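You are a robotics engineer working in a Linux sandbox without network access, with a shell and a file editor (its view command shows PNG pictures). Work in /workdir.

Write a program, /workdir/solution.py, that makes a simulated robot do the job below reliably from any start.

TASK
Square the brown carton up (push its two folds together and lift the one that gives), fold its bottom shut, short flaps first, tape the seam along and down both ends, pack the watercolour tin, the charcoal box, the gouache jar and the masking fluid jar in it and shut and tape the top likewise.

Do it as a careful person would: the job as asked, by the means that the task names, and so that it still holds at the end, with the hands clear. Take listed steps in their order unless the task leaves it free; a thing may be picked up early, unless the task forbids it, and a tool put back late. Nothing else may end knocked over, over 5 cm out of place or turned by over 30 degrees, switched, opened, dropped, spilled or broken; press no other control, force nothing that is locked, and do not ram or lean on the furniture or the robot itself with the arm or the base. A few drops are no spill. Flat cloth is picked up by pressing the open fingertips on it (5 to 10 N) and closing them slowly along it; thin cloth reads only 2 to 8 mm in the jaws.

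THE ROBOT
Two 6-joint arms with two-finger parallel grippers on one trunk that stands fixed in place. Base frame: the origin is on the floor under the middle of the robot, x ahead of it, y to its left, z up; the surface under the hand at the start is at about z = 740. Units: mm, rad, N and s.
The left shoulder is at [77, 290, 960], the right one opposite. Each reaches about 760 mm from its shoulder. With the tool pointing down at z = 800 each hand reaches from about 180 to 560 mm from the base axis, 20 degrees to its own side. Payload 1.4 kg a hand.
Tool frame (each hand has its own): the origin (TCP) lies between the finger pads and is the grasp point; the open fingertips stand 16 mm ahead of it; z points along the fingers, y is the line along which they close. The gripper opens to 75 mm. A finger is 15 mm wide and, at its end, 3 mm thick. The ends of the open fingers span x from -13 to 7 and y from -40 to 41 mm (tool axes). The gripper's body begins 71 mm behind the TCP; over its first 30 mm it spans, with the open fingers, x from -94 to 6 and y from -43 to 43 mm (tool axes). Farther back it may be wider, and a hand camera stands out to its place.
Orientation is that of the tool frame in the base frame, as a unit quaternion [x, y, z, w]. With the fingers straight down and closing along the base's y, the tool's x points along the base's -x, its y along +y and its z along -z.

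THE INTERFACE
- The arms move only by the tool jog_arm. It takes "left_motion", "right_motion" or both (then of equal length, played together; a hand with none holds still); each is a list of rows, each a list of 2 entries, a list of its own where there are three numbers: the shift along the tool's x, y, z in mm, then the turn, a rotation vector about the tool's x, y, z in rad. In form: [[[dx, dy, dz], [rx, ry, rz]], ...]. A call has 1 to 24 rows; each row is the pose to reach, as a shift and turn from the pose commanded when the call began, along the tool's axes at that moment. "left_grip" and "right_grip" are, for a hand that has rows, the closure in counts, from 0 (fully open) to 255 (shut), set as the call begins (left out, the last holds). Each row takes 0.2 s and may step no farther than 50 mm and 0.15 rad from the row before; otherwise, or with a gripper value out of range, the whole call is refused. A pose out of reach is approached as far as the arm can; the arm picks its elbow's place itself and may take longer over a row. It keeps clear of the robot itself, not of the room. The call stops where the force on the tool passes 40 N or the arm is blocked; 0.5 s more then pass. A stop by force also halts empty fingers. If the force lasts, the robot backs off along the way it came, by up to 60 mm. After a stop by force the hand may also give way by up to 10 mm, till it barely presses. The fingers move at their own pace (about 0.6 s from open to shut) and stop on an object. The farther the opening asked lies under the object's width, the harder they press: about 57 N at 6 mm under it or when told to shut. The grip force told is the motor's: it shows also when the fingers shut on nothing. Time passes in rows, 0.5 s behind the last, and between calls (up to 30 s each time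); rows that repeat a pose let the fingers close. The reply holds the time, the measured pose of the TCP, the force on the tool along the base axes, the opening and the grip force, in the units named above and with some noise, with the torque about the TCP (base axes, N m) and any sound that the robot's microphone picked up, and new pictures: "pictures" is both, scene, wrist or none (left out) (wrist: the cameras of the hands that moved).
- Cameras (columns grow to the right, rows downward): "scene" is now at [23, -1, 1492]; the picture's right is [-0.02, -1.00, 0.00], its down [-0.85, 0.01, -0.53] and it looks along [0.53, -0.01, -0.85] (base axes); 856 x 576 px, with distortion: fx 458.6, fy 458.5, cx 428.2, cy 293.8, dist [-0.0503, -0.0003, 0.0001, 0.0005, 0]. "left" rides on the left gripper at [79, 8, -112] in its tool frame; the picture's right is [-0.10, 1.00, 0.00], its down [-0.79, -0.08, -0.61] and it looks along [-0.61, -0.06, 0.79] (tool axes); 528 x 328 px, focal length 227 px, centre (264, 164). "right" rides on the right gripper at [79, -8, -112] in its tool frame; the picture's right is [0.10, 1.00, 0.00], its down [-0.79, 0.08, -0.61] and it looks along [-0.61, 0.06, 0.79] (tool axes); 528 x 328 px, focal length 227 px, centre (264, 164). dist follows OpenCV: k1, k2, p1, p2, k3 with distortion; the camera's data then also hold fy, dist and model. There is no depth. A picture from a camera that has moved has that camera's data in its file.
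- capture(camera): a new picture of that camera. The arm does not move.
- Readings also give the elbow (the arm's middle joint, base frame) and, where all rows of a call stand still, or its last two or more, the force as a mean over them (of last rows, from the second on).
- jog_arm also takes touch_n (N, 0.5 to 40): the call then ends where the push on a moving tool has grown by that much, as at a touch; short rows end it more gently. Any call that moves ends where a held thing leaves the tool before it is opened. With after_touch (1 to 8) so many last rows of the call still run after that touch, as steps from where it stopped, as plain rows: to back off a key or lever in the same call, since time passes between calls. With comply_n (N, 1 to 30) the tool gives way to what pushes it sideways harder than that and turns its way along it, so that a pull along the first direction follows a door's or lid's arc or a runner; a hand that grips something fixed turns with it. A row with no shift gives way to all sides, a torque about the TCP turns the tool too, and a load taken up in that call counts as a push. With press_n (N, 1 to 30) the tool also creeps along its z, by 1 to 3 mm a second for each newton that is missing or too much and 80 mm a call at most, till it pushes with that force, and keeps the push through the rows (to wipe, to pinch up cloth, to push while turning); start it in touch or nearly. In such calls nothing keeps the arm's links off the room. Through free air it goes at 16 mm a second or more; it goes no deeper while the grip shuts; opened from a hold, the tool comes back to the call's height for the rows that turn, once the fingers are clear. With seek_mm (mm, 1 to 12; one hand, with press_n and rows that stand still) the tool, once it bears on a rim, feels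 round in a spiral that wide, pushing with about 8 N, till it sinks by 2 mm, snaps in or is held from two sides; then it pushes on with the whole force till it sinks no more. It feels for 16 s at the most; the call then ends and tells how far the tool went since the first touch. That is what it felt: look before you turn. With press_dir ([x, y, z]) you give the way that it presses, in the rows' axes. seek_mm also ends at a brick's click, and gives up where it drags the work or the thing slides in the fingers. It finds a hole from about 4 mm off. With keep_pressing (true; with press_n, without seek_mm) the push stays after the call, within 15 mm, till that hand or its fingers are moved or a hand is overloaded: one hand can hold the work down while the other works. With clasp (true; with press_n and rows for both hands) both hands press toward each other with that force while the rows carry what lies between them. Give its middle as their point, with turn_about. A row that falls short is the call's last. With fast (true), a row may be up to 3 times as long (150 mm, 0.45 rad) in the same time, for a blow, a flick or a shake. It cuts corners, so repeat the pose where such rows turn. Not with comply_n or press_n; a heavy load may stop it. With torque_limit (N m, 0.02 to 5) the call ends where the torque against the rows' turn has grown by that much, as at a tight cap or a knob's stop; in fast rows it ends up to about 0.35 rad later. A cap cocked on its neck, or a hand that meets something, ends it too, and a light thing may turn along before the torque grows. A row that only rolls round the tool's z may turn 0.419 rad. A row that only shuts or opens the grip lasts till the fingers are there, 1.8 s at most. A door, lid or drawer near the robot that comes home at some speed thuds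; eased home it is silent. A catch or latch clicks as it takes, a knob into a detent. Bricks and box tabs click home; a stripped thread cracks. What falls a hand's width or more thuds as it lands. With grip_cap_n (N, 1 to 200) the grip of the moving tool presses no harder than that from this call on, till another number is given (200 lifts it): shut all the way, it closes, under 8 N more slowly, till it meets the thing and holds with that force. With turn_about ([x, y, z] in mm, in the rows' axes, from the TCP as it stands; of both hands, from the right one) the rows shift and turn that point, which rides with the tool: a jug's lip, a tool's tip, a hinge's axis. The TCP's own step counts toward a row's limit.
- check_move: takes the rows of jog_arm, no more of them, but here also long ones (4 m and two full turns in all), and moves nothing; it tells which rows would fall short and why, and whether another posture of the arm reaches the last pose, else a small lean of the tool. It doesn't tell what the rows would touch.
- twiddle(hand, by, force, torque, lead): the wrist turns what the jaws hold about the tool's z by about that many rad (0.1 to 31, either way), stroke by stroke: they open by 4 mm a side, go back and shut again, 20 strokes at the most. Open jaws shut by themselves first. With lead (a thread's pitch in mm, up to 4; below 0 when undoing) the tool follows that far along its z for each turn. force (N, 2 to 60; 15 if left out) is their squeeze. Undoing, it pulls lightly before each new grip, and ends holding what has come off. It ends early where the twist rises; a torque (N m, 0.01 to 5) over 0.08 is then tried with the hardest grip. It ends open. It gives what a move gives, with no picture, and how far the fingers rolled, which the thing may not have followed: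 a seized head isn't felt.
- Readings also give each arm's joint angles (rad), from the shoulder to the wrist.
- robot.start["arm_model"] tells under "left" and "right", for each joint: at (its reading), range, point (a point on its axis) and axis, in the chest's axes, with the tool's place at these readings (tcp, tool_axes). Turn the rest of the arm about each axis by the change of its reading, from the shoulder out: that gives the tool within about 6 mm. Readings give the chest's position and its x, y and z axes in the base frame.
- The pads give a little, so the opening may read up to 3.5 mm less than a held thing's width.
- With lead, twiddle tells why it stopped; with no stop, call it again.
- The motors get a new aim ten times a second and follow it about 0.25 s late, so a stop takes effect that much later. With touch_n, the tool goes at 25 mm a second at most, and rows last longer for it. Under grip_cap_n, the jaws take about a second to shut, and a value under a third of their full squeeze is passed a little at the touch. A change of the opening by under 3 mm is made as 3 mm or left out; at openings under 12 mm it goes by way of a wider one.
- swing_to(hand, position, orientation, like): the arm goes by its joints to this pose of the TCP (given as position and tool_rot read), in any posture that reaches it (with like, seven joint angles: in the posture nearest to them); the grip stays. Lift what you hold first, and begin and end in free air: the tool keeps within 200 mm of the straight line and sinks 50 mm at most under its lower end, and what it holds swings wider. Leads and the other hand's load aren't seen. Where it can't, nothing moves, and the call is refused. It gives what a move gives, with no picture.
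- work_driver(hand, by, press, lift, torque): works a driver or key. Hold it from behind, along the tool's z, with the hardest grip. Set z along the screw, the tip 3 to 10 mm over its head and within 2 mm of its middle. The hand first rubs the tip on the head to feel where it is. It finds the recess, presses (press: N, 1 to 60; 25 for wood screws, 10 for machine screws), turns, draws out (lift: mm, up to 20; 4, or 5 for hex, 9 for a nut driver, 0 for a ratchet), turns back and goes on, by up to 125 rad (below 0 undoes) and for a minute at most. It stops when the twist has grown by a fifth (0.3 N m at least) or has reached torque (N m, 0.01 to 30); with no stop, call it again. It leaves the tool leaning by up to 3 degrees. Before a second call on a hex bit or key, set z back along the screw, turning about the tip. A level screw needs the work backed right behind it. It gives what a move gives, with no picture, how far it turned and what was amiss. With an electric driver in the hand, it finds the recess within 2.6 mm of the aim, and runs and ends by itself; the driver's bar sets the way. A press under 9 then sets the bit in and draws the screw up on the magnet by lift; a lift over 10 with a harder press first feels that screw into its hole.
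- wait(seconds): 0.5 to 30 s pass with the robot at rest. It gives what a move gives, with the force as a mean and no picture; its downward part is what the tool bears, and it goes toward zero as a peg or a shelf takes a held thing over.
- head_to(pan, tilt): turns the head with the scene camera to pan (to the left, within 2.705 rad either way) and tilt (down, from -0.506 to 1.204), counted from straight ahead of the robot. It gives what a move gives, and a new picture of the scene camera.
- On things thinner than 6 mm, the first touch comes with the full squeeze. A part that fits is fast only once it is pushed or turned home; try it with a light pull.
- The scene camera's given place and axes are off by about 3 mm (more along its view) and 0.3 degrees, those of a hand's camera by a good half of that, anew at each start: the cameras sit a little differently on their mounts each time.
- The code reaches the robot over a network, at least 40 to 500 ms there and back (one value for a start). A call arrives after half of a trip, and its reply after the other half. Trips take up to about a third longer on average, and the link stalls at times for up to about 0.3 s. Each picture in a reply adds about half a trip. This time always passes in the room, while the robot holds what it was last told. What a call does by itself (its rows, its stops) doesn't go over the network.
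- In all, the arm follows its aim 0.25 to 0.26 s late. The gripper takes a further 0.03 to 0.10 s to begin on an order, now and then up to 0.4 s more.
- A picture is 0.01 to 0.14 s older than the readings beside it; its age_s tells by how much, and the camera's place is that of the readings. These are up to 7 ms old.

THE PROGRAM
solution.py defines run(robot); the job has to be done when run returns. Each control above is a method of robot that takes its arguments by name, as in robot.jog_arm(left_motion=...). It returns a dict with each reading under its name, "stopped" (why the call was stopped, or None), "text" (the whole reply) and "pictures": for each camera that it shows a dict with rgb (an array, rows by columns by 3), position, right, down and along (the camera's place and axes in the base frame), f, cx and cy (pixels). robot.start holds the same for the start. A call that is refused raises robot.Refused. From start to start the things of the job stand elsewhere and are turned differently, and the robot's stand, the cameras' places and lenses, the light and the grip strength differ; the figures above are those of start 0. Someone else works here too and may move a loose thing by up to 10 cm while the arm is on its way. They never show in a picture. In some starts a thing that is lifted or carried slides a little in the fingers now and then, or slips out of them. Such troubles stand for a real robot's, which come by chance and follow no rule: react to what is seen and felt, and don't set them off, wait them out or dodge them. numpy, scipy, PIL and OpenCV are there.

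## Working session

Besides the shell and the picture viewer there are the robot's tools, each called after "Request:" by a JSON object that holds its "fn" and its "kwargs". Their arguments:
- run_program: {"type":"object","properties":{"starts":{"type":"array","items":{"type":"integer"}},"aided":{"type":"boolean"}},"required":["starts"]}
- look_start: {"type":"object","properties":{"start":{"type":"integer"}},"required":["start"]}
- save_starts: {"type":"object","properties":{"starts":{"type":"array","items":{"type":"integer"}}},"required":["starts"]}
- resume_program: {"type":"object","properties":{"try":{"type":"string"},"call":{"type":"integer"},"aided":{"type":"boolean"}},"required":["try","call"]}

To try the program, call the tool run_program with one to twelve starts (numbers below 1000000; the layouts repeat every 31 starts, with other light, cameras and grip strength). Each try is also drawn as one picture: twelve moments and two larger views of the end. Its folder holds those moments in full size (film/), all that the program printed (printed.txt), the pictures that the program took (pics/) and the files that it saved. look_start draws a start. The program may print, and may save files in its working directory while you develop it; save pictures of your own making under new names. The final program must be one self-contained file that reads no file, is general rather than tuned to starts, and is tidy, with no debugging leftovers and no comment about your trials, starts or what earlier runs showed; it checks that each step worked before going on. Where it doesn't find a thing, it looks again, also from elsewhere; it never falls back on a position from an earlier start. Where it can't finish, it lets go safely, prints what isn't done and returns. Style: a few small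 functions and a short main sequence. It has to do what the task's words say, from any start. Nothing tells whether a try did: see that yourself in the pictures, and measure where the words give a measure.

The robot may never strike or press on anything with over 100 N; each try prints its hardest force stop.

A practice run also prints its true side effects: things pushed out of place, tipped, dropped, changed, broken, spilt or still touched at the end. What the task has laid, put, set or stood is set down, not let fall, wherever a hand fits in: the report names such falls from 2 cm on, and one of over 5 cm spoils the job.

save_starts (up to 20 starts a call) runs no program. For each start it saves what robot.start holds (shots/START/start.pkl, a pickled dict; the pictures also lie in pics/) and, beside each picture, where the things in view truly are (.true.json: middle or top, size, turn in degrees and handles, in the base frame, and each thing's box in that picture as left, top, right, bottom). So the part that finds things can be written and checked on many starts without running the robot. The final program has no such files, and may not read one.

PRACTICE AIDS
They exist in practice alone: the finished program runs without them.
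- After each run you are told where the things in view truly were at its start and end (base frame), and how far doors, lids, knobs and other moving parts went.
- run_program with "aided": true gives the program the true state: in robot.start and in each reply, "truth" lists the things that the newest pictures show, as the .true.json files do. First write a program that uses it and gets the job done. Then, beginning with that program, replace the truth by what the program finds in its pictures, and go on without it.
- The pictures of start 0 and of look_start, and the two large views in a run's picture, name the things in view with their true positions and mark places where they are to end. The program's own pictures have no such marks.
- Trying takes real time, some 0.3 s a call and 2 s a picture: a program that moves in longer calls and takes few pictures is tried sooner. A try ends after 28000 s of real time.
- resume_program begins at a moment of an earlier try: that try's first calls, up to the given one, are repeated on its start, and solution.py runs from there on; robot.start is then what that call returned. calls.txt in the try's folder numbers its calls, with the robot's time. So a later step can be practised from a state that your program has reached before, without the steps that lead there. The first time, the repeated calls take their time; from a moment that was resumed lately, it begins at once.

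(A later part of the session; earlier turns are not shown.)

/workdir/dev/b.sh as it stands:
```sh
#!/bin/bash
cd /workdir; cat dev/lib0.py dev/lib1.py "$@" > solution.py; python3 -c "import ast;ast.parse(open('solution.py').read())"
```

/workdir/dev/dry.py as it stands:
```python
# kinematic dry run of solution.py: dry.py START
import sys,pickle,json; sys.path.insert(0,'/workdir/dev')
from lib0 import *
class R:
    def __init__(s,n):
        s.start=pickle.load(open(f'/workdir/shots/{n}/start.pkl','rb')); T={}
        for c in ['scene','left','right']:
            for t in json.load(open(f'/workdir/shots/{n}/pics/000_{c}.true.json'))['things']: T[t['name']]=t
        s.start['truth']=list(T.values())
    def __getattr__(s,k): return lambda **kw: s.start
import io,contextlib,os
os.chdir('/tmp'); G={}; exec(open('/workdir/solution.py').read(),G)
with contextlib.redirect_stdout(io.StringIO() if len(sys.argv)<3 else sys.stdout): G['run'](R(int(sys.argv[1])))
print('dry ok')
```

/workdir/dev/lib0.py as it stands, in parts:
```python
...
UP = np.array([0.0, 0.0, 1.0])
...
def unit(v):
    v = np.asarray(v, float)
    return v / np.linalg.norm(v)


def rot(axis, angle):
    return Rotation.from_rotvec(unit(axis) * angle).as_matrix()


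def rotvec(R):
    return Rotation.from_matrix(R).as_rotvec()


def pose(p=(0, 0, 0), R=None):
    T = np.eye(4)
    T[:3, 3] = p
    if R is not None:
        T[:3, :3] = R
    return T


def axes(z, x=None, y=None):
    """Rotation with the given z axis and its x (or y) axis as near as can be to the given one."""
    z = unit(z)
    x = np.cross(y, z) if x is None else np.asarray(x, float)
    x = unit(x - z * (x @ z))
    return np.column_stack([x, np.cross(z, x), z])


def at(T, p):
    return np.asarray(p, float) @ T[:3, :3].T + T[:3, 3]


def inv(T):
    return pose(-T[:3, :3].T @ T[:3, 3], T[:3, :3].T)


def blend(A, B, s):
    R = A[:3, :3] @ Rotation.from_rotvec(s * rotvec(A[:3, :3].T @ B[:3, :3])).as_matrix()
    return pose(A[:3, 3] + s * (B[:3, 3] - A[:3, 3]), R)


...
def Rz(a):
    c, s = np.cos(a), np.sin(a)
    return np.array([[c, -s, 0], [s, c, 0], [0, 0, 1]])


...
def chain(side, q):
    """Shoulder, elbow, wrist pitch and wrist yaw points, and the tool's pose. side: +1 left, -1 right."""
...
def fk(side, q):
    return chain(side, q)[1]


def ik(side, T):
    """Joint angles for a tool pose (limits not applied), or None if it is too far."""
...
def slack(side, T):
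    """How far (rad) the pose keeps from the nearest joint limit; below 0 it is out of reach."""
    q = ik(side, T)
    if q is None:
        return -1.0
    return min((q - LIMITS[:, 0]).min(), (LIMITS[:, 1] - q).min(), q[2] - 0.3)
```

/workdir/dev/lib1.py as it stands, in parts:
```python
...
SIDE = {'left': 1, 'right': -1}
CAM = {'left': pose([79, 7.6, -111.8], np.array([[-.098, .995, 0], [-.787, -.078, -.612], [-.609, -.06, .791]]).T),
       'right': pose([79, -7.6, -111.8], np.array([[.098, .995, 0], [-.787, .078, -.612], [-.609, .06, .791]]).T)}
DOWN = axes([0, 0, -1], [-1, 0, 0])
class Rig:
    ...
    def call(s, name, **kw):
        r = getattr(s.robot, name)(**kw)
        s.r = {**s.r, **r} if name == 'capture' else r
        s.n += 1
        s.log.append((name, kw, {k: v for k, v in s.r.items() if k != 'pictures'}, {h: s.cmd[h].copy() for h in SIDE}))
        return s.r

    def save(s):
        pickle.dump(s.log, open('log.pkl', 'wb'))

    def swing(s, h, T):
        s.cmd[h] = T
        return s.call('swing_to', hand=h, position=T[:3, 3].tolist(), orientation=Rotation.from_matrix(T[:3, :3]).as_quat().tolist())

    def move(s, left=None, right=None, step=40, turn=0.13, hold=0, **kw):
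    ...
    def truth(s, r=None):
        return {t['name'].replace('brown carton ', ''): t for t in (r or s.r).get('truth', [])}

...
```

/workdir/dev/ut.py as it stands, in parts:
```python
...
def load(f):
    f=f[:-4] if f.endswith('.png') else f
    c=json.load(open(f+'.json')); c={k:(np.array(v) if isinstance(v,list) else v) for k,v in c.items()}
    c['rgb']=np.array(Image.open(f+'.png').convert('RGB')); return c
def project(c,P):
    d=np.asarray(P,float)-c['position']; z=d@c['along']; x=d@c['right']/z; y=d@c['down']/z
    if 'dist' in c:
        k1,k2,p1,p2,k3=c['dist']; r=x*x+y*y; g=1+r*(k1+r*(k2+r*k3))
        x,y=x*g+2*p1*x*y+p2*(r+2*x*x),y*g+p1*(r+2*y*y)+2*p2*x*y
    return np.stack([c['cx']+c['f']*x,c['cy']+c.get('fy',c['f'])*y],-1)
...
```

Request:
{"fn": "run_program", "kwargs": {"starts": [1], "aided": true}}

```text
start 1: the program ran to its end; ended at 33 s after 15 calls; force stops 1, the hardest at 40 N; side effects: none; picture: runs/010_start1/film.png
truly, at the start (base frame, mm): brown carton middle [402.0, -53.0, 742.0], turned -97.0 degrees; watercolour tin middle [436.0, 133.0, 751.0], turned 90.0 degrees; brown carton inside top [358.0, -48.0, 813.0], turned -97.0 degrees; charcoal box middle [624.0, 222.0, 753.0], turned 26.0 degrees; gouache jar middle [421.0, 218.0, 761.0], turned 131.0 degrees; masking fluid jar middle [577.0, 105.0, 761.0], turned -72.0 degrees; brown carton back bottom flap middle [300.0, -182.0, 751.0], turned to 0.0 degrees (shut 90.0, open 0.0); brown carton front bottom flap middle [317.0, -43.0, 742.0], turned to 0.0 degrees (shut 90.0, open 0.0); brown carton left bottom flap middle [324.0, -14.0, 748.0], turned to 0.0 degrees (shut 90.0, open 0.0); brown carton back wall middle [386.0, -192.0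, 751.0], turned to 178.0 degrees (shut 90.0, open 0.0); brown carton left wall middle [406.0, -23.0, 748.0], turned to 2.0 degrees (shut 90.0, open 0.0); brown carton left top flap middle [488.0, -33.0, 748.0], turned to 0.0 degrees (shut 90.0, open 0.0); brown carton back top flap middle [472.0, -202.0, 751.0], turned to 0.0 degrees (shut 90.0, open 0.0); brown carton front top flap middle [488.0, -63.0, 742.0], turned to 0.0 degrees (shut 90.0, open 0.0)
truly, at the end (base frame, mm): brown carton middle [402.0, -53.0, 742.0], turned -97.0 degrees; watercolour tin middle [436.0, 133.0, 751.0], turned 90.0 degrees; brown carton inside top [358.0, -48.0, 813.0], turned -97.0 degrees; charcoal box middle [624.0, 222.0, 753.0], turned 26.0 degrees; gouache jar middle [421.0, 218.0, 761.0], turned 131.0 degrees; masking fluid jar middle [577.0, 105.0, 761.0], turned -72.0 degrees; brown carton left wall middle [406.0, -23.0, 748.0], turned to 2.0 degrees (shut 90.0, open 0.0); brown carton left top flap middle [488.0, -33.0, 748.0], turned to 0.0 degrees (shut 90.0, open 0.0); brown carton left bottom flap middle [324.0, -14.0, 748.0], turned to 0.0 degrees (shut 90.0, open 0.0); brown carton right wall middle [383.0, -222.0, 744.0], turned to 2.0 degrees (shut 90.0, open 0.0); brown carton front top flap middle [488.0, -63.0, 742.0], turned to 0.0 degrees (shut 90.0, open 0.0); brown carton front bottom flap middle [317.0, -43.0, 742.0], turned to 0.0 degrees (shut 90.0, open 0.0); brown carton back wall middle [386.0, -192.0, 751.0], turned to 178.0 degrees (shut 90.0, open 0.0); brown carton right top flap middle [464.0, -232.0, 744.0], turned to -0.0 degrees (shut 90.0, open 0.0); brown carton back bottom flap middle [300.0, -182.0, 751.0], turned to 0.0 degrees (shut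 90.0, open 0.0); brown carton back top flap middle [472.0, -202.0, 751.0], turned to 0.0 degrees (shut 90.0, open 0.0)
truly, parts that move: brown carton back bottom flap turns from 90 (shut) to 0 (open) degrees: 0 at the start, 0 to 0 on the way, 0 at the end; brown carton front bottom flap turns from 90 (shut) to 0 (open) degrees: 0 at the start, 0 to 0 on the way, 0 at the end; brown carton left bottom flap turns from 90 (shut) to 0 (open) degrees: 0 at the start, 0 to 0 on the way, 0 at the end; brown carton back wall turns from 90 (shut) to 0 (open) degrees: 178 at the start, 178 to 178 on the way, 178 at the end; brown carton left wall turns from 90 (shut) to 0 (open) degrees: 2 at the start, 2 to 2 on the way, 2 at the end; brown carton left top flap turns from 90 (shut) to 0 (open) degrees: 0 at the start, 0 to 0 on the way, 0 at the end; brown carton back top flap turns from 90 (shut) to 0 (open) degrees: 0 at the start, 0 to 0 on the way, 0 at the end; brown carton front top flap turns from 90 (shut) to 0 (open) degrees: 0 at the start, 0 to 0 on the way, 0 at the end
 ] off [ 5.1  13.04 22.2 ] deg [-1.16  1.06  1.12] F [-4.0, 10.4, 13.5] w 0.0
 6 right p [ 365.8 -326.8  756.7] off [ -2.51 -21.66  20.9 ] deg [-0.37  1.53 -3.02] F [-6.8, -15.1, 21.7] w 0.0
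    6 babof:0 batf:0 baw:178 fbof:0 ftf:0 lbof:0 ltf:0 lw:2 rbof:0 rw:2 [358.0, -48.0, 813.0]
 7 left p [418.1  71.  757.9] off [ 5.2  12.94 22.1 ] deg [-1.06  1.08  1.24] F [-2.9, 11.6, 14.1] w 0.0
 7 right p [ 365.8 -324.9  756.6] off [ -4.09 -32.67  20.8 ] deg [-3.04  2.12 -3.61] F [-8.5, -18.3, 26.7] w 0.0
    7 babof:0 batf:0 baw:178 fbof:0 ftf:0 lbof:0 ltf:0 lw:2 rbof:0 rw:2 [358.0, -48.0, 813.0]
STOPPED 8 stopped in row 4 (right hand): the force on the tool passed its limit at 40 N (the readings are from after the stop); the commanded pose is now the measured one
 8 left p [418.5  72.3 759.8] off [ 5.6  14.24 24.  ] deg [-1.42  1.25  1.27] F [0.9, 1.7, 2.8] w 0.0
 8 right p [ 367.4 -321.5  760.6] off [0. 0. 0.] deg [0. 0. 0.] F [-0.4, 1.0, 0.5] w 0.0
    8 babof:0 batf:0 baw:178 fbof:0 ftf:0 lbof:0 ltf:0 lw:2 rbof:0 rw:2 [358.0, -48.0, 813.0]
30 9 left p [418.5  72.4 760. ] off [ 5.6  14.34 24.2 ] deg [-1.42  1.25  1.27] F [-0.3, 0.1, 1.2] w 0.0
30 9 right p [ 372.7 -269.3  798.9] off [ -0.64  -5.16 -10.3 ] deg [-1.75  0.34  0.29] F [0.5, -0.3, -0.2] w 0.0
    9 babof:0 batf:0 baw:178 fbof:0 ftf:0 lbof:0 ltf:0 lw:2 rbof:0 rw:2 [358.0, -48.0, 813.0]
50 10 left p [418.5  72.3 760. ] off [ 5.6  14.24 24.2 ] deg [-1.42  1.25  1.27] F [1.0, 1.1, 1.6] w 0.0
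50 10 right p [ 370.4 -242.   828.5] off [ -6.06  -3.22 -12.77] deg [-0.68  0.87  0.48] F [-0.4, -0.6, -1.1] w 0.0
    10 babof:0 batf:0 baw:178 fbof:0 ftf:0 lbof:0 ltf:0 lw:2 rbof:0 rw:2 [358.0, -48.0, 813.0]
70 11 left p [418.5  72.3 760. ] off [ 5.6  14.24 24.2 ] deg [-1.42  1.25  1.27] F [0.7, 0.4, 1.6] w 0.0
70 11 right p [ 373.2 -204.5  849. ] off [ -7.52  -0.43 -13.66] deg [-0.27  1.12  0.86] F [-0.2, 0.6, -1.5] w 0.0
    11 babof:0 batf:0 baw:178 fbof:0 ftf:0 lbof:0 ltf:0 lw:2 rbof:0 rw:2 [358.0, -48.0, 813.0]
90 12 left p [418.5  72.2 760. ] off [ 5.6  14.14 24.2 ] deg [-1.43  1.14  1.3 ] F [-0.1, 0.4, 0.4] w 0.0
90 12 right p [ 373.5 -166.1  855. ] off [-12.11  -1.9  -15.8 ] deg [-0.59  2.45  0.85] F [-0.1, -0.5, -1.6] w 0.0
    12 babof:0 batf:0 baw:178 fbof:0 ftf:0 lbof:0 ltf:0 lw:2 rbof:0 rw:2 [358.0, -48.0, 813.0]
    13 babof:0 batf:0 baw:178 fbof:0 ftf:0 lbof:0 ltf:0 lw:2 rbof:0 rw:2 [358.0, -48.0, 813.0]
    15 babof:0 batf:0 baw:178 fbof:0 ftf:0 lbof:0 ltf:0 lw:2 rbof:0 rw:2 [358.0, -48.0, 813.0]
```

```bash
cd /workdir
cat > dev/e4.py <<'E'

def run(robot):
    g = Rig(robot)
    rng=np.random.default_rng(1)
    t = g.truth()['inside']
    yaw=np.radians(t['yaw']); a=-np.array([np.cos(yaw),np.sin(yaw),0]); b=np.array([-np.sin(yaw),np.cos(yaw),0])
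    O=np.array([*t['top'][:2],750.])+45*b-70*a
    g.swing('left', pose([250,500,1000], DOWN))
    g.swing('right', pose([150,-550,1000], DOWN))
    g.call('head_to',pan=-0.1,tilt=1.0)
    for h in ('right','left'):
        n=0
        while n<22:
            z=unit([rng.uniform(-0.2,1.6),rng.uniform(-1,1),-1])
            T=pose(O+[rng.uniform(-220,-20),rng.uniform(-150,200),rng.uniform(130,300)],axes(z,[-1,0,0])@Rz(rng.uniform(-3.1,3.1)))
            C=inv(T@CAM[h]); P=at(C,[O+i*170*a+j*120*b for i in(-1,1) for j in(-1,1)])
            if P[:,2].min()<50: continue
            uv=P[:,:2]/P[:,2:]*227
            if ((abs(uv[:,0])<250)&(uv[:,1]>-155)&(uv[:,1]<50)).sum()<3: continue
            if min(slack(SIDE[h],blend(g.cmd[h],T,s)) for s in np.linspace(0.05,1,20))<0.05: continue
            if abs(ik(SIDE[h],T)-ik(SIDE[h],g.cmd[h]))[5]>2.5: continue
            g.move(**{h:T},hold=2,pictures='wrist'); n+=1
            if n%3==0:
                for d in ([6,0,0],[0,6,0],[0,0,6],[0,0,10],[0,0,-10],[0,0,-10]):
                    g.move(**{h:pose(d)@g.cmd[h]},hold=1)
        g.swing(h, pose([200,520*SIDE[h],1000], DOWN))
    g.save()
E
dev/b.sh dev/e4.py; time python3 dev/dry.py 1
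```

```text
dry ok
real	0m0.929s
user	0m0.985s
sys	0m0.063s
```

Request:
{"fn": "run_program", "kwargs": {"starts": [1], "aided": true}}

```text
start 1: the program ran to its end; ended at 271 s after 134 calls; force stops 0; side effects: none; picture: runs/011_start1/film.png
truly, at the start (base frame, mm): brown carton middle [402.0, -53.0, 742.0], turned -97.0 degrees; watercolour tin middle [436.0, 133.0, 751.0], turned 90.0 degrees; brown carton inside top [358.0, -48.0, 813.0], turned -97.0 degrees; charcoal box middle [624.0, 222.0, 753.0], turned 26.0 degrees; gouache jar middle [421.0, 218.0, 761.0], turned 131.0 degrees; masking fluid jar middle [577.0, 105.0, 761.0], turned -72.0 degrees; brown carton back bottom flap middle [300.0, -182.0, 751.0], turned to 0.0 degrees (shut 90.0, open 0.0); brown carton front bottom flap middle [317.0, -43.0, 742.0], turned to 0.0 degrees (shut 90.0, open 0.0); brown carton left bottom flap middle [324.0, -14.0, 748.0], turned to 0.0 degrees (shut 90.0, open 0.0); brown carton back wall middle [386.0, -192.0, 751.0], turned to 178.0 degrees (shut 90.0, open 0.0); brown carton left wall middle [406.0, -23.0, 748.0], turned to 2.0 degrees (shut 90.0, open 0.0); brown carton left top flap middle [488.0, -33.0, 748.0], turned to 0.0 degrees (shut 90.0, open 0.0); brown carton back top flap middle [472.0, -202.0, 751.0], turned to 0.0 degrees (shut 90.0, open 0.0); brown carton front top flap middle [488.0, -63.0, 742.0], turned to 0.0 degrees (shut 90.0, open 0.0)
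truly, at the end (base frame, mm): watercolour tin middle [436.0, 133.0, 751.0], turned 90.0 degrees; brown carton inside top [358.0, -48.0, 813.0], turned -97.0 degrees; charcoal box middle [624.0, 222.0, 753.0], turned 26.0 degrees; gouache jar middle [421.0, 218.0, 761.0], turned 131.0 degrees; masking fluid jar middle [577.0, 105.0, 761.0], turned -72.0 degrees; frame side middle [372.0, -704.0, 827.0], turned -90.0 degrees; frame side middle [372.0, -771.0, 827.0], turned 90.0 degrees; wooden holder middle [372.0, -737.0, 753.0], turned -90.0 degrees; red tape gun middle [504.0, -489.0, 769.0], turned 9.0 degrees; brown carton right bottom flap middle [301.0, -213.0, 744.0], turned to -0.0 degrees (shut 90.0, open 0.0); brown carton back bottom flap middle [300.0, -182.0, 751.0], turned to 0.0 degrees (shut 90.0, open 0.0); brown carton right wall middle [383.0, -222.0, 744.0], turned to 2.0 degrees (shut 90.0, open 0.0); glazing sheet middle [525.0, -730.0, 808.0], turned -90.0 degrees
truly, parts that move: brown carton back bottom flap turns from 90 (shut) to 0 (open) degrees: 0 at the start, 0 to 0 on the way, 0 at the end; brown carton front bottom flap turns from 90 (shut) to 0 (open) degrees: 0 at the start, 0 to 0 on the way, 0 at the end; brown carton left bottom flap turns from 90 (shut) to 0 (open) degrees: 0 at the start, 0 to 0 on the way, 0 at the end; brown carton back wall turns from 90 (shut) to 0 (open) degrees: 178 at the start, 178 to 178 on the way, 178 at the end; brown carton left wall turns from 90 (shut) to 0 (open) degrees: 2 at the start, 2 to 2 on the way, 2 at the end; brown carton left top flap turns from 90 (shut) to 0 (open) degrees: 0 at the start, 0 to 0 on the way, 0 at the end; brown carton back top flap turns from 90 (shut) to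 0 (open) degrees: 0 at the start, 0 to 0 on the way, 0 at the end; brown carton front top flap turns from 90 (shut) to 0 (open) degrees: 0 at the start, 0 to 0 on the way, 0 at the end
SHORT 6 right hand out of reach, approached as far as the arm can row 9 (row 9: the arm would meet the robot's body; short by 5.0 mm and 0.122 rad)
SHORT 7 right hand out of reach, approached as far as the arm can row 1 (row 1: the arm would meet the robot's body; short by 6.0 mm and 0.0 rad)
SHORT 10 right hand out of reach, approached as far as the arm can row 1 (row 1: the arm would meet the robot's body; short by 5.0 mm and 0.0 rad)
SHORT 15 right hand out of reach, approached as far as the arm can row 4 (row 4: joint 6 at its end (1 is at the shoulder); short by 9.0 mm and 0.105 rad)
SHORT 16 right hand out of reach, approached as far as the arm can row 10 (row 10: the arm would meet the robot's body; short by 3.0 mm and 0.017 rad)
SHORT 17 right hand out of reach, approached as far as the arm can row 1 (row 1: the arm would meet the robot's body; short by 4.0 mm and 0.0 rad)
SHORT 41 right hand out of reach, approached as far as the arm can row 19 (row 19: joint 6 at its end (1 is at the shoulder); short by 5.0 mm and 0.07 rad)
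SHORT 52 right hand out of reach, approached as far as the arm can row 7 (row 7: the arm would meet the robot's body; short by 16.0 mm and 0.087 rad)
SHORT 79 left hand out of reach, approached as far as the arm can row 11 (row 11: the arm would meet the robot's body; short by 5.0 mm and 0.035 rad)
```

```bash
cd /workdir; cat >> dev/ut.py <<'E'
SIDE={'left':1,'right':-1}
def read(r,h): return pose(r[h+'_position'],Rotation.from_quat(r[h+'_tool_rot']).as_matrix())
def jac(s,q):
    T=fk(s,q);J=[]
    for i in range(6):
        d=np.zeros(6);d[i]=1e-5;U=fk(s,q+d);J.append(np.r_[(U[:3,3]-T[:3,3])/1000,rotvec(U[:3,:3]@T[:3,:3].T)]/1e-5)
    return np.array(J).T
def last(): return sorted(glob.glob('/workdir/runs/*start*'))[-1]
E
python3 - <<'E'
import sys; sys.path.insert(0,'/workdir/dev')
from ut import *
np.set_printoptions(precision=1)
def tab(run,h,rng):
    L=pickle.load(open(f'runs/{run}/log.pkl','rb')); s=SIDE[h]; print(run,h)
    for i in rng:
        n,kw,r,cmd=L[i]
        q=np.delete(r[h+'_joint angles'],2); qp=np.delete(L[i-1][2][h+'_joint angles'],2)
        tau=-jac(s,q).T@np.r_[r[h+'_contact_force'],r[h+'_moment']]
        print(i+1,'dq',np.round((q-qp)*1000).astype(int),'err',np.round((ik(s,cmd[h])-q)*1000).astype(int),'tau',np.round(tau*100).astype(int))
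tab('011_start1','left',range(68,78))
tab('005_start13','right',[2,4,5,6,8,9,10,11,12,13])
tab('010_start1','right',range(1,7))
L=pickle.load(open(f'runs/011_start1/log.pkl','rb'))
for i in (5,6,15,51,78):
    h='right' if i<60 else 'left'; r=L[i][2]; print(read(r,h)[:3].ravel(), chain(SIDE[h],np.delete(r[h+'_joint angles'],2))[0][1:].ravel())
E
```

```text
011_start1 left
69 dq [ 0  0  0  0 -2  0] err [ 0 -3 -2  4 -3 -7] tau [ -7  -9 -16  -4   7  -5]
70 dq [ 1789   -80   925 -1679   264  -497] err [  6  19 -19 -18  -9 -13] tau [ 24  24 -30 -17 -25   2]
71 dq [ 173  -28 -724  967   -2 1970] err [  5 -17 -12   7  -9  11] tau [ 47 -78 -90 -35 -19   9]
72 dq [ -103   384  -220    -8   607 -1869] err [ -1 -24  12 -14  16 -13] tau [-60 -55   0  16  38   2]
73 dq [-11   0   0 -14   0 -19] err [ -4 -17   5 -14   9 -13] tau [-44  -7  16  14  16   2]
74 dq [ -3  -9  21 -16   0  -9] err [ -7 -31  16 -15   6 -12] tau [-30   7  76  46   7   9]
75 dq [ 0 -7 -2  0  0  0] err [ -7 -28   0   8   6 -12] tau [-12 -21  21  24  16   0]
76 dq [ -2  -5 -19  37   0   0] err [ -5 -28 -14   9   6 -12] tau [  9 -55 -37  -3  21  -4]
77 dq [  0   0   2 -11   0   0] err [ -5 -23  17 -18   6 -12] tau [-30 -29  59  46  25  12]
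78 dq [  0   0  31 -38   2   0] err [ -5 -16  16 -18   4 -12] tau [-61  16  52  29  11   5]
005_start13 right
3 dq [ 266  202  144 -487  354 -974] err [  4  24   8 -11  13 -13] tau [ 69  39 -24 -42 -26 -11]
5 dq [-2  0  8 -8  0 28] err [ -7 -32  20 -16 -13   6] tau [ 16  46  94  75  -6 -17]
6 dq [ -46    5  -71  -21 -170 -714] err [ -7  26 -21  11 -10  -8] tau [ -52  -28 -109 -101   15    7]
7 dq [   41    47   -42   136  -179 -2313] err [  5 -17   1  13 -13 -13] tau [ 7 34 62 49 -7  9]
9 dq [0 0 0 0 2 9] err [ -6 -31  16   6   7   6] tau [-11  22  64  44   7  -7]
10 dq [   68   119  -122   265   157 -2269] err [  8 -27  13  -9  16 -11] tau [ -5  37 100  64  -2  10]
11 dq [-297 -213  293 -345 -211 2045] err [ -7 -28  19 -21  -7   9] tau [  7  26  91  59  -4 -10]
12 dq [  185   360  -740   703  -284 -2619] err [  7  22 -13   5   9 -11] tau [ 13 -13 -93 -91   1 -16]
13 dq [ 376 -267  164   82  188 1450] err [  3 -26 -15  19  16  40] tau [ -8 -67 -48   0   7   2]
14 dq [   22    40   897 -2237  -621  1878] err [  4  19   9 -30   4  14] tau [28 17 11  3 -5 -3]
010_start1 right
2 dq [   4  229  114 -363  -10   -4] err [ 8  8  2 -9 -9  6] tau [12 31 24  2 -3 -1]
3 dq [  0  71   7 -73  -2   0] err [  8  17   4 -24  -7   6] tau [ 57 101  29 -25   1  -5]
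4 dq [ -5   6   0  -4 -10   0] err [ 13  44   5 -54   3   6] tau [108 241  75 -50  27  -8]
5 dq [-13  10   0  -3 -21   9] err [ 26  68   5 -85  24  -3] tau [ 186  421  101 -110   53  -23]
6 dq [ 23 -17  12 -18  43  56] err [  64   59   29 -122  -12   16] tau [465 560 223 -83 -49   6]
7 dq [ 26 -25  19 -24  51  38] err [  78   76   30 -140  -57   28] tau [565 684 267 -98 -82  18]
[  -0.5   -0.7    0.5  185.1   -0.8    0.6    0.2 -162.6   -0.4   -0.3   -0.9  945.5] [   9.9 -411.  1182.7  113.6 -181.2 1174.9  125.  -155.9 1106.3]
[  -0.5   -0.7    0.5  185.3   -0.8    0.6    0.2 -163.5   -0.4   -0.3   -0.9  945.7] [  10.  -411.1 1182.7  113.5 -181.2 1174.9  124.8 -155.9 1106.2]
[  -0.4    0.6    0.7  228.7    0.9   -0.     0.5 -188.1    0.3    0.8   -0.5  956.5] [-173.8 -271.8 1026.5   72.  -301.4 1074.9  129.3 -308.4 1028.7]
[  -0.5   -0.7    0.5  238.4   -0.6    0.7    0.4 -204.1   -0.6   -0.1   -0.8  899.9] [ -79.7 -368.7 1157.1  144.  -258.7 1118.4  183.1 -239.4 1058.6]
[ -0.4   0.6   0.7 190.8   0.8   0.6  -0.1 -12.6  -0.5   0.4  -0.7 883. ] [  70.8  213.6 1215.3   98.4   -8.9 1099.7  100.7  -27.3 1028.1]
```

```bash
cd /workdir
cat > dev/cal.py <<'E'
import sys; sys.path.insert(0,'/workdir/dev')
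from ut import *
from scipy.optimize import least_squares
from scipy.ndimage import map_coordinates
run=sys.argv[1]
L=pickle.load(open(f'{run}/log.pkl','rb'))
t=[x for x in L[2][2]['truth'] if x['name']=='brown carton inside'][0]
pv=[x for x in L[2][2]['truth'] if x['name']=='brown carton back wall'][0]; lw=[x for x in L[2][2]['truth'] if x['name']=='brown carton left wall'][0]
a=unit((np.array(lw['centre'])-pv['pivot'])*[1,1,0]); b=np.cross(a,UP)
O=np.array([*t['top'][:2],740.])+45*b; F=pose(O,np.c_[a,b,UP])
segs=[((100,-116,7.5),(100,116,7.5),(1,0,0)),((-240,-120,12.5),(-240,120,12.5),(-1,0,0))]
for s in(-1,1): segs+=[((-238,121*s,12.5),(-43,121*s,12.5),(0,s,0)),((-34,117*s,11.5),(96,117*s,7.5),(0,s,0))]
P=[];N=[]
for p,q,n in segs:
    for u in np.linspace(0.04,0.96,25): P.append(np.array(p)*(1-u)+np.array(q)*u);N.append(n)
P=at(F,P);N=np.array(N)@F[:3,:3].T
def cam(c,x):
    R=Rotation.from_rotvec(x[3:]/300).as_matrix(); d=dict(c); d['position']=c['position']+x[:3]
    for k in('right','down','along'): d[k]=R@c[k]
    return d
res=[];ims=[]
for h in SIDE:
  fs=sorted(glob.glob(f'{run}/pics/*_{h}.png'))[1:]
  rs=[(r,cmd) for n,kw,r,cmd in L if kw.get('pictures') and h+'_motion' in kw]
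  for f,(r,cmd) in zip(fs,rs):
    c=load(f); im=cv2.GaussianBlur(c['rgb'].astype(np.float32),(0,0),0.8)
    br=(im[...,0]-im[...,2]); x=np.zeros(6); V=im.mean(2)
    for rad in (30,20,12,6,4,3):
        d=cam(c,x); ok=(P-d['position'])@d['along']>40
        uv=project(d,P); tt=project(d,P+np.cross(N,UP))-uv; n=np.c_[-tt[:,1],tt[:,0]]; n/=np.linalg.norm(n,axis=1)[:,None]
        n*=np.sign(((project(d,P+N)-uv)*n).sum(1))[:,None]
        s=np.arange(-rad,rad+.01,.25); S=uv[:,None]+n[:,None]*s[None,:,None]
        g=lambda I,S: map_coordinates(I,[S[...,1]-.5,S[...,0]-.5],order=1,cval=np.nan)
        e=g(br,S-n[:,None])-g(br,S+n[:,None]); out=g(V,S+n[:,None]*8)
        e=np.where(out>70,e,0); e=np.nan_to_num(e)
        k=e.argmax(1); ok&=e.max(1)>15; Q=uv+n*s[k][:,None]
        if ok.sum()<20: break
        fn=lambda x: np.r_[((project(cam(c,x),P[ok])-Q[ok])*n[ok]).sum(1),x/30]
        o=least_squares(fn,x,loss='soft_l1' if rad>10 else 'cauchy',f_scale=max(rad/8,.6)); x=o.x
    if ok.sum()<45: continue
    rms=np.median(abs(o.fun[:-6])); d=cam(c,x)
    C0=pose(c['position'],np.c_[c['right'],c['down'],c['along']]);C1=pose(d['position'],np.c_[d['right'],d['down'],d['along']])
    T=read(r,h); T1=C1@inv(C0)@T
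    q=np.delete(r[h+'_joint angles'],2); dq=ik(SIDE[h],T1)-q
    res.append((h,q,T,T1,ok.sum(),rms,r,f))
    print(h[0],ok.sum(),'%.2f'%rms,'tcp',np.round(T1[:3,3]-T[:3,3]).astype(int),'rot(tool)',np.round(np.degrees(rotvec(T[:3,:3].T@T1[:3,:3])),1),'dq',np.round(dq*1000).astype(int),'q',np.round(q,1))
pickle.dump(res,open(run+'/cal.pkl','wb'))
E
python3 dev/cal.py runs/011_start1
```

```text
Traceback (most recent call last):
  File "/workdir/dev/cal.py", line 8, in <module>
    pv=[x for x in L[2][2]['truth'] if x['name']=='brown carton back wall'][0]; lw=[x for x in L[2][2]['truth'] if x['name']=='brown carton left wall'][0]
       ~~~~~~~~~~~~~~~~~~~~~~~~~~~~~~~~~~~~~~~~~~~~~~~~~~~~~~~~~~~~~~~~~~~~^^^
IndexError: list index out of range
```

```bash
cd /workdir; python3 - <<'E'
s=open('dev/cal.py').read()
s=s.replace("L[2][2]['truth']","[x for l in L for x in l[2].get('truth',[])]")
open('dev/cal.py','w').write(s)
E
python3 dev/cal.py runs/011_start1
```

```text
l 91 0.26 tcp [ 9  9 -3] rot(tool) [0.7 0.9 0.3] dq [-41   2   4   5 -21 -31] q [ 1.1  0.1  2.5 -0.3  1.8 -1.2]
l 104 0.26 tcp [ 3 -3 -3] rot(tool) [-3.6 -0.3 -0. ] dq [ 18  51 -59  55  58  30] q [1.3 0.  1.8 0.7 1.8 0.8]
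l 84 0.23 tcp [-9  7  2] rot(tool) [-1.9  1.7  0.8] dq [ 22 -32  66 -32  50  -1] q [ 1.2  0.4  1.6  0.7  2.4 -1.1]
l 93 0.25 tcp [18  4 11] rot(tool) [-0.7  1.5  1.2] dq [-54  -7 -40  42 -14 -65] q [1.4 0.3 2.  0.6 2.3 0.4]
l 126 0.26 tcp [13 11 -5] rot(tool) [-0.7 -0.3  0.9] dq [-60 -48  75 -87 -45 -87] q [ 1.4 -0.2  2.4  0.2  2.3 -1.3]
l 119 0.27 tcp [ 13   7 -16] rot(tool) [-1.4 -1.3  1.5] dq [ -57  -22  114 -166  -36 -104] q [ 1.3 -0.3  2.3  0.4  2.2 -0.6]
l 108 0.26 tcp [6 9 3] rot(tool) [-1.7  0.7  0.5] dq [-19   3 -23  46  13 -25] q [1.1 0.2 1.8 0.8 1.7 0.6]
l 109 0.21 tcp [3 3 2] rot(tool) [-0.5 -1.7  1.1] dq [ -1  22 -48  46  23  -7] q [1.5 0.9 0.8 1.3 2.2 2. ]
l 89 0.15 tcp [6 8 2] rot(tool) [-1.2 -1.1  0.8] dq [-21   4 -23  42   3 -27] q [1.1 0.1 1.8 0.8 1.8 1.9]
l 81 0.22 tcp [ 5 12 -9] rot(tool) [-0.4 -0.1  1.1] dq [-41 -12  41 -25 -31 -46] q [ 1.  -0.2  2.4 -0.   1.8  1.5]
l 137 0.47 tcp [17 12 -3] rot(tool) [-0.3  1.4  1.5] dq [-65  40 -36  20 -23 -87] q [0.8 0.1 1.5 1.2 1.6 0.5]
l 100 0.23 tcp [23 -3  7] rot(tool) [-4.   0.7  0.5] dq [ -48  228 -439  267  -28  -42] q [1.1 0.6 1.  1.3 1.8 1.7]
l 102 0.18 tcp [ 3  2 -6] rot(tool) [-1.8  1.1 -0.3] dq [  1  24 -28  31  30  -8] q [0.6 0.5 1.6 0.7 1.  0.2]
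l 72 0.24 tcp [ -7  18 -36] rot(tool) [-6.2  5.3 -0.3] dq [  31    8  256 -344  135  -46] q [ 1.3  0.4  1.7  0.7  2.5 -1.2]
l 89 0.27 tcp [ 7 12 -1] rot(tool) [-1.3  0.   0.9] dq [-27 -15  14  19  -4 -40] q [1.2 0.3 1.8 0.6 1.6 1.2]
l 106 0.19 tcp [10  6 -4] rot(tool) [-0.8  1.8  0.6] dq [-22  32 -29  28  16 -36] q [ 0.9  0.1  1.9  0.8  1.3 -0.2]
l 109 0.26 tcp [ 6  7 -5] rot(tool) [0.2 0.2 0.7] dq [-24  -3  28 -32  -5 -37] q [ 1.1  0.2  2.1  0.5  2.  -2. ]
l 123 0.27 tcp [ 7 10 -7] rot(tool) [-1.2 -0.8  1.3] dq [-21 -51 111 -92   8 -55] q [ 1.   0.5  1.2  1.3  2.  -0.4]
l 93 0.22 tcp [ 8 10  1] rot(tool) [-1.   1.5  0.6] dq [-31  15 -29  42  -9 -32] q [1.  0.2 1.6 0.8 1.7 0.4]
l 82 0.18 tcp [-13  -4   6] rot(tool) [-0.7  4.8  0.1] dq [ 45  56 -64 125  75 119] q [ 1.3  0.6  1.7  0.8  2.5 -1.1]
l 128 0.26 tcp [20  6  8] rot(tool) [ 0.8 -1.4  0.6] dq [-42 -12 -25  16 -40 -49] q [ 1.4  1.   0.6  1.1  2.5 -1.7]
l 103 0.40 tcp [ 2 13  2] rot(tool) [-1.3  0.9  1.2] dq [ -12  -61  118 -103    2  -59] q [ 1.4  0.7  1.6  0.5  2.3 -1.9]
r 83 0.22 tcp [-5  2  5] rot(tool) [ 1.1 -1.5  1.9] dq [30 -1 -7 40 25 77] q [1.2 0.2 1.8 1.4 2.4 0.8]
r 112 0.26 tcp [16 -9  7] rot(tool) [0.4 1.4 1.7] dq [-132   43  -48   30  -86  -80] q [ 0.8 -0.7  2.5  0.7  1.6  0.8]
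r 99 0.05 tcp [ 19 -10  -2] rot(tool) [-0.8 -0.8  1. ] dq [-151  -33   28  -63  -74 -137] q [ 1.1 -0.6  2.4  0.9  2.   0.1]
r 86 0.25 tcp [ 4 14 -7] rot(tool) [-0.6 -3.2  1.6] dq [ 81 -13  16 -72  84 127] q [-0.1 -0.   2.5  0.4  0.7  1.8]
r 115 0.25 tcp [ 4 13 -7] rot(tool) [-1.4 -3.3  1.9] dq [ 64  -9  -1 -49  72 119] q [-0.   0.1  2.2  0.7  0.7  2. ]
r 105 0.27 tcp [15 32 33] rot(tool) [ 4.3 -6.4  4.5] dq [ 562  191 -191  -27  552  412] q [-0.1 -1.3  2.9  0.6  1.   1.5]
r 88 0.25 tcp [ 1 12 -5] rot(tool) [ 1.5 -2.3  1.9] dq [ 42 -28  26 -78  24 121] q [-0.2  0.7  1.9  1.1  0.6  0.7]
r 68 0.28 tcp [-2 -4 -2] rot(tool) [1.4 0.7 2.4] dq [ -1  -2  13 -14  28  40] q [ 0.3  0.5  2.   0.6  1.3 -0.7]
r 99 0.36 tcp [-1 -2 -5] rot(tool) [ 1.  -0.1  1.7] dq [ -3   7   5 -14  18  28] q [-0.2  0.6  1.9  1.   0.9 -0.1]
r 76 0.24 tcp [ 9  1 -1] rot(tool) [0.3 1.6 2. ] dq [-10  57 -42   8  19  20] q [ 0.6 -0.2  2.4  0.7  1.3 -0.6]
r 84 0.29 tcp [ 0  9 -4] rot(tool) [0.  2.7 1.4] dq [ 57  63 -23 -10  75  76] q [ 0.8 -0.4  2.4  0.5  1.8 -1.2]
r 102 0.25 tcp [19 11 23] rot(tool) [ 3.6 -4.4  6.9] dq [  66  -38 -187  296   63  134] q [ 0.2 -0.1  2.9 -0.1  1.   2. ]
r 102 0.22 tcp [-15   9  -9] rot(tool) [-2.7 -5.4  0.9] dq [  61 -119  179 -152   80  107] q [0.3 0.6 1.3 1.4 1.1 1.4]
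r 92 0.24 tcp [9 0 0] rot(tool) [ 1.6 -1.8  3.5] dq [ 17 -27 -34  87  46  45] q [-0.2  0.4  2.8 -0.7  0.5  1.4]
r 90 0.23 tcp [ 2 -4  1] rot(tool) [1.4 0.1 1.8] dq [-19   9 -21  40   7   5] q [ 0.4 -0.5  2.8  0.3  1.2  0.7]
r 97 0.26 tcp [-2 -6 -3] rot(tool) [-0.1  0.7  1.7] dq [-16   1   7   4   3  12] q [ 0.3 -0.2  2.3  0.5  1.4 -1.3]
r 118 0.30 tcp [-1  8  6] rot(tool) [2.6 2.9 3.8] dq [102  58 -60  30 116 147] q [ 0.5 -0.7  2.7  0.5  1.4 -0.4]
r 110 0.25 tcp [  6  14 -14] rot(tool) [ 3.  -3.5  2.7] dq [  37  110 -180  107   65   53] q [0.3 0.8 1.  1.2 0.9 1.6]
r 105 0.24 tcp [ 3 14 -8] rot(tool) [ 1.6 -2.8  2.4] dq [ 36   0  -7 -51  47 107] q [-0.1  0.9  1.5  1.1  0.3  1.2]
r 61 0.25 tcp [ 3 11 -8] rot(tool) [-0.6 -3.6  2.3] dq [ 60   8   1 -40  75 110] q [0.3 0.3 2.2 0.4 1.1 1.6]
r 109 0.24 tcp [ 2 13 -4] rot(tool) [ 1.8 -1.8  1.7] dq [ 41 -22  21 -78  20 115] q [-0.4  1.   1.8  1.   0.3  0.8]
```

```bash
cd /workdir; sed -i 's/res.append((h,q,T,T1,ok.sum(),rms,r,f))/c.pop("rgb"); gd=abs(o.fun[:-6])<1.2; res.append((h,q,T,T1,c,P[ok][gd],Q[ok][gd],n[ok][gd],r,f))/' dev/cal.py; python3 dev/cal.py runs/011_start1 >/dev/null
cat > dev/cal2.py <<'E'
import sys; sys.path.insert(0,'/workdir/dev')
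from ut import *
from scipy.optimize import least_squares
res=pickle.load(open(sys.argv[1]+'/cal.pkl','rb'))
def com(s,q):
    p,T=chain(s,q); return np.array([(p[0]+p[1])/2,(p[1]+p[2])/2,p[2],p[3],at(T,[-40,0,-95])])
M=np.array([1.2,1.0,0.4,0.4,0.7])
def grav(s,q): return np.array([-(com(s,q+np.eye(6)[i]*1e-4)[:,2]-com(s,q)[:,2])@M*9.81/0.1 for i in range(6)])
for h in SIDE:
    s=SIDE[h]; D=[d for d in res if d[0]==h]
    G=[grav(s,d[1]) for d in D]
    Fr=[-jac(s,d[1]).T@np.r_[d[8][h+'_contact_force'],d[8][h+'_moment']] for d in D]
    def resid(x,mode,split=False):
        out=[]
        for d,g,fr in zip(D,G,Fr):
            _,q,T,T1,c,P,Q,n,r,f=d
            dq=x[:6]*1e-3
            if mode>=1: dq=dq+x[15:21]*1e-3*g
            if mode>=2: dq=dq+x[21:27]*1e-3*np.tanh(g/0.05)
            if mode>=3: dq=dq+x[27:33]*1e-3*np.tanh(fr/np.array([.2,.2,.2,.2,.1,.05]))
            C0=pose(c['position'],np.c_[c['right'],c['down'],c['along']])
            C=pose([x[12],x[13],0],Rz(x[14]*1e-3))@fk(s,q+dq)@inv(fk(s,q))@C0@pose(x[6:9],Rotation.from_rotvec(x[9:12]*1e-3).as_matrix())
            p=at(inv(C),P); uv=p[:,:2]/p[:,2:]*c['f']+[c['cx'],c['cy']]
            out.append(((uv-Q)*n).sum(1))
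        if split: return out
        return np.r_[np.concatenate(out),x[:6]/30,x[6:9]/.5,x[9:12]/1.,x[12:15]/.2,x[15:]/20]
    for mode in range(4):
        o=least_squares(resid,np.zeros(33),args=(mode,),loss='soft_l1',f_scale=1)
        print(h,mode,'rms',np.array([np.sqrt((e**2).mean()) for e in resid(o.x,mode,True)]).round(1).tolist()); np.set_printoptions(precision=0)
        print('   off',o.x[:6],'cam',o.x[6:12],'w',o.x[12:15],'flex',o.x[15:21],'play',o.x[21:27],'dir',o.x[27:]); np.set_printoptions(precision=2)
E
time python3 dev/cal2.py runs/011_start1
```

```text
left 0 rms [1.3, 1.1, 1.4, 2.6, 0.8, 1.5, 0.9, 1.0, 0.8, 0.9, 1.6, 2.3, 1.0, 1.7, 0.8, 0.8, 1.4, 1.0, 1.5, 1.6, 1.4, 1.3]
   off [17. -5. 15. 15. 26.  2.] cam [ 1. -1. -2. -5.  2.  1.] w [13.  1. -0.] flex [0. 0. 0. 0. 0. 0.] play [0. 0. 0. 0. 0. 0.] dir [0. 0. 0. 0. 0. 0.]
left 1 rms [1.4, 1.0, 1.1, 2.0, 0.8, 1.3, 0.9, 1.4, 0.6, 0.9, 1.3, 2.1, 0.6, 1.5, 0.8, 0.8, 1.2, 0.9, 0.9, 1.3, 1.1, 1.2]
   off [ 18. -52.  34.   7.  26.   1.] cam [ 2. -1.  2. -2. -1. -2.] w [15. -2. -0.] flex [  0.   3.   1.  16.  20. -54.] play [0. 0. 0. 0. 0. 0.] dir [0. 0. 0. 0. 0. 0.]
left 2 rms [1.4, 0.9, 1.1, 2.0, 0.8, 1.3, 0.8, 1.4, 0.6, 0.9, 1.3, 2.1, 0.6, 1.5, 0.8, 0.8, 1.2, 0.9, 1.0, 1.4, 1.1, 1.2]
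   off [ 18. -38.  26.   5.  26.   2.] cam [ 2. -1.  2. -2. -1. -2.] w [15. -2. -0.] flex [-0.  3.  1. 15. 21. -0.] play [ -0. -12.  10.   2.  -1.  -8.] dir [0. 0. 0. 0. 0. 0.]
left 3 rms [0.8, 0.8, 0.9, 2.3, 0.7, 1.4, 1.1, 1.2, 0.7, 0.8, 1.3, 1.9, 0.6, 1.6, 0.9, 0.9, 1.1, 0.9, 0.8, 1.2, 0.8, 1.0]
   off [ 18. -24.  17.  11.  27.   4.] cam [ 2. -1.  0. -2. -0. -1.] w [14. -0. -0.] flex [ 0.  2.  0. 12.  7. -0.] play [-0. -9.  7.  0.  1. -5.] dir [-1.  0. -2.  3. -2.  2.]
right 0 rms [1.0, 2.2, 2.0, 1.7, 1.2, 4.1, 1.2, 2.0, 1.2, 1.9, 0.8, 1.6, 1.2, 0.6, 1.2, 1.3, 1.4, 1.9, 1.7, 2.4, 1.3]
   off [ 11.  18. -16.  14.  29.  46.] cam [ 1. -1. -2. -5.  1.  0.] w [ 4. -1.  0.] flex [0. 0. 0. 0. 0. 0.] play [0. 0. 0. 0. 0. 0.] dir [0. 0. 0. 0. 0. 0.]
right 1 rms [1.1, 1.9, 1.2, 1.5, 1.0, 2.7, 0.9, 2.4, 2.2, 1.4, 1.0, 1.6, 1.1, 1.8, 1.7, 1.0, 1.4, 1.2, 1.3, 2.3, 0.8]
   off [ 13. -28.  10.  16.  28.  47.] cam [ 0. -2.  1. -2.  4.  1.] w [ 9. -0.  0.] flex [  0.   3.  -1.  21.  23. 143.] play [0. 0. 0. 0. 0. 0.] dir [0. 0. 0. 0. 0. 0.]
right 2 rms [1.0, 2.1, 1.7, 1.3, 1.1, 2.0, 0.8, 2.3, 1.9, 1.4, 0.8, 1.6, 0.8, 1.6, 1.4, 1.1, 1.2, 1.1, 1.2, 2.0, 1.0]
   off [  9. -16.  -3.  17.  29.  43.] cam [ 1. -2. -1. -4.  1.  0.] w [7. 1. 0.] flex [-0.  2. -0. 12. 12.  1.] play [ 0.  6. -1.  3.  3.  7.] dir [0. 0. 0. 0. 0. 0.]
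right 3 rms [1.1, 2.0, 1.5, 1.2, 1.0, 2.0, 0.9, 2.0, 1.9, 1.2, 0.9, 1.4, 0.7, 1.7, 1.3, 1.3, 1.3, 1.0, 1.3, 2.0, 1.0]
   off [  9. -13.  -3.  18.  29.  44.] cam [ 0. -3. -2. -5.  2.  1.] w [7. 2. 0.] flex [ 0.  2. -0. 10. 15.  1.] play [ 0.  5. -2.  4.  2. 17.] dir [-1. -2. -1.  1.  1. -4.]
real	0m20.783s
user	0m39.061s
sys	0m0.098s
```

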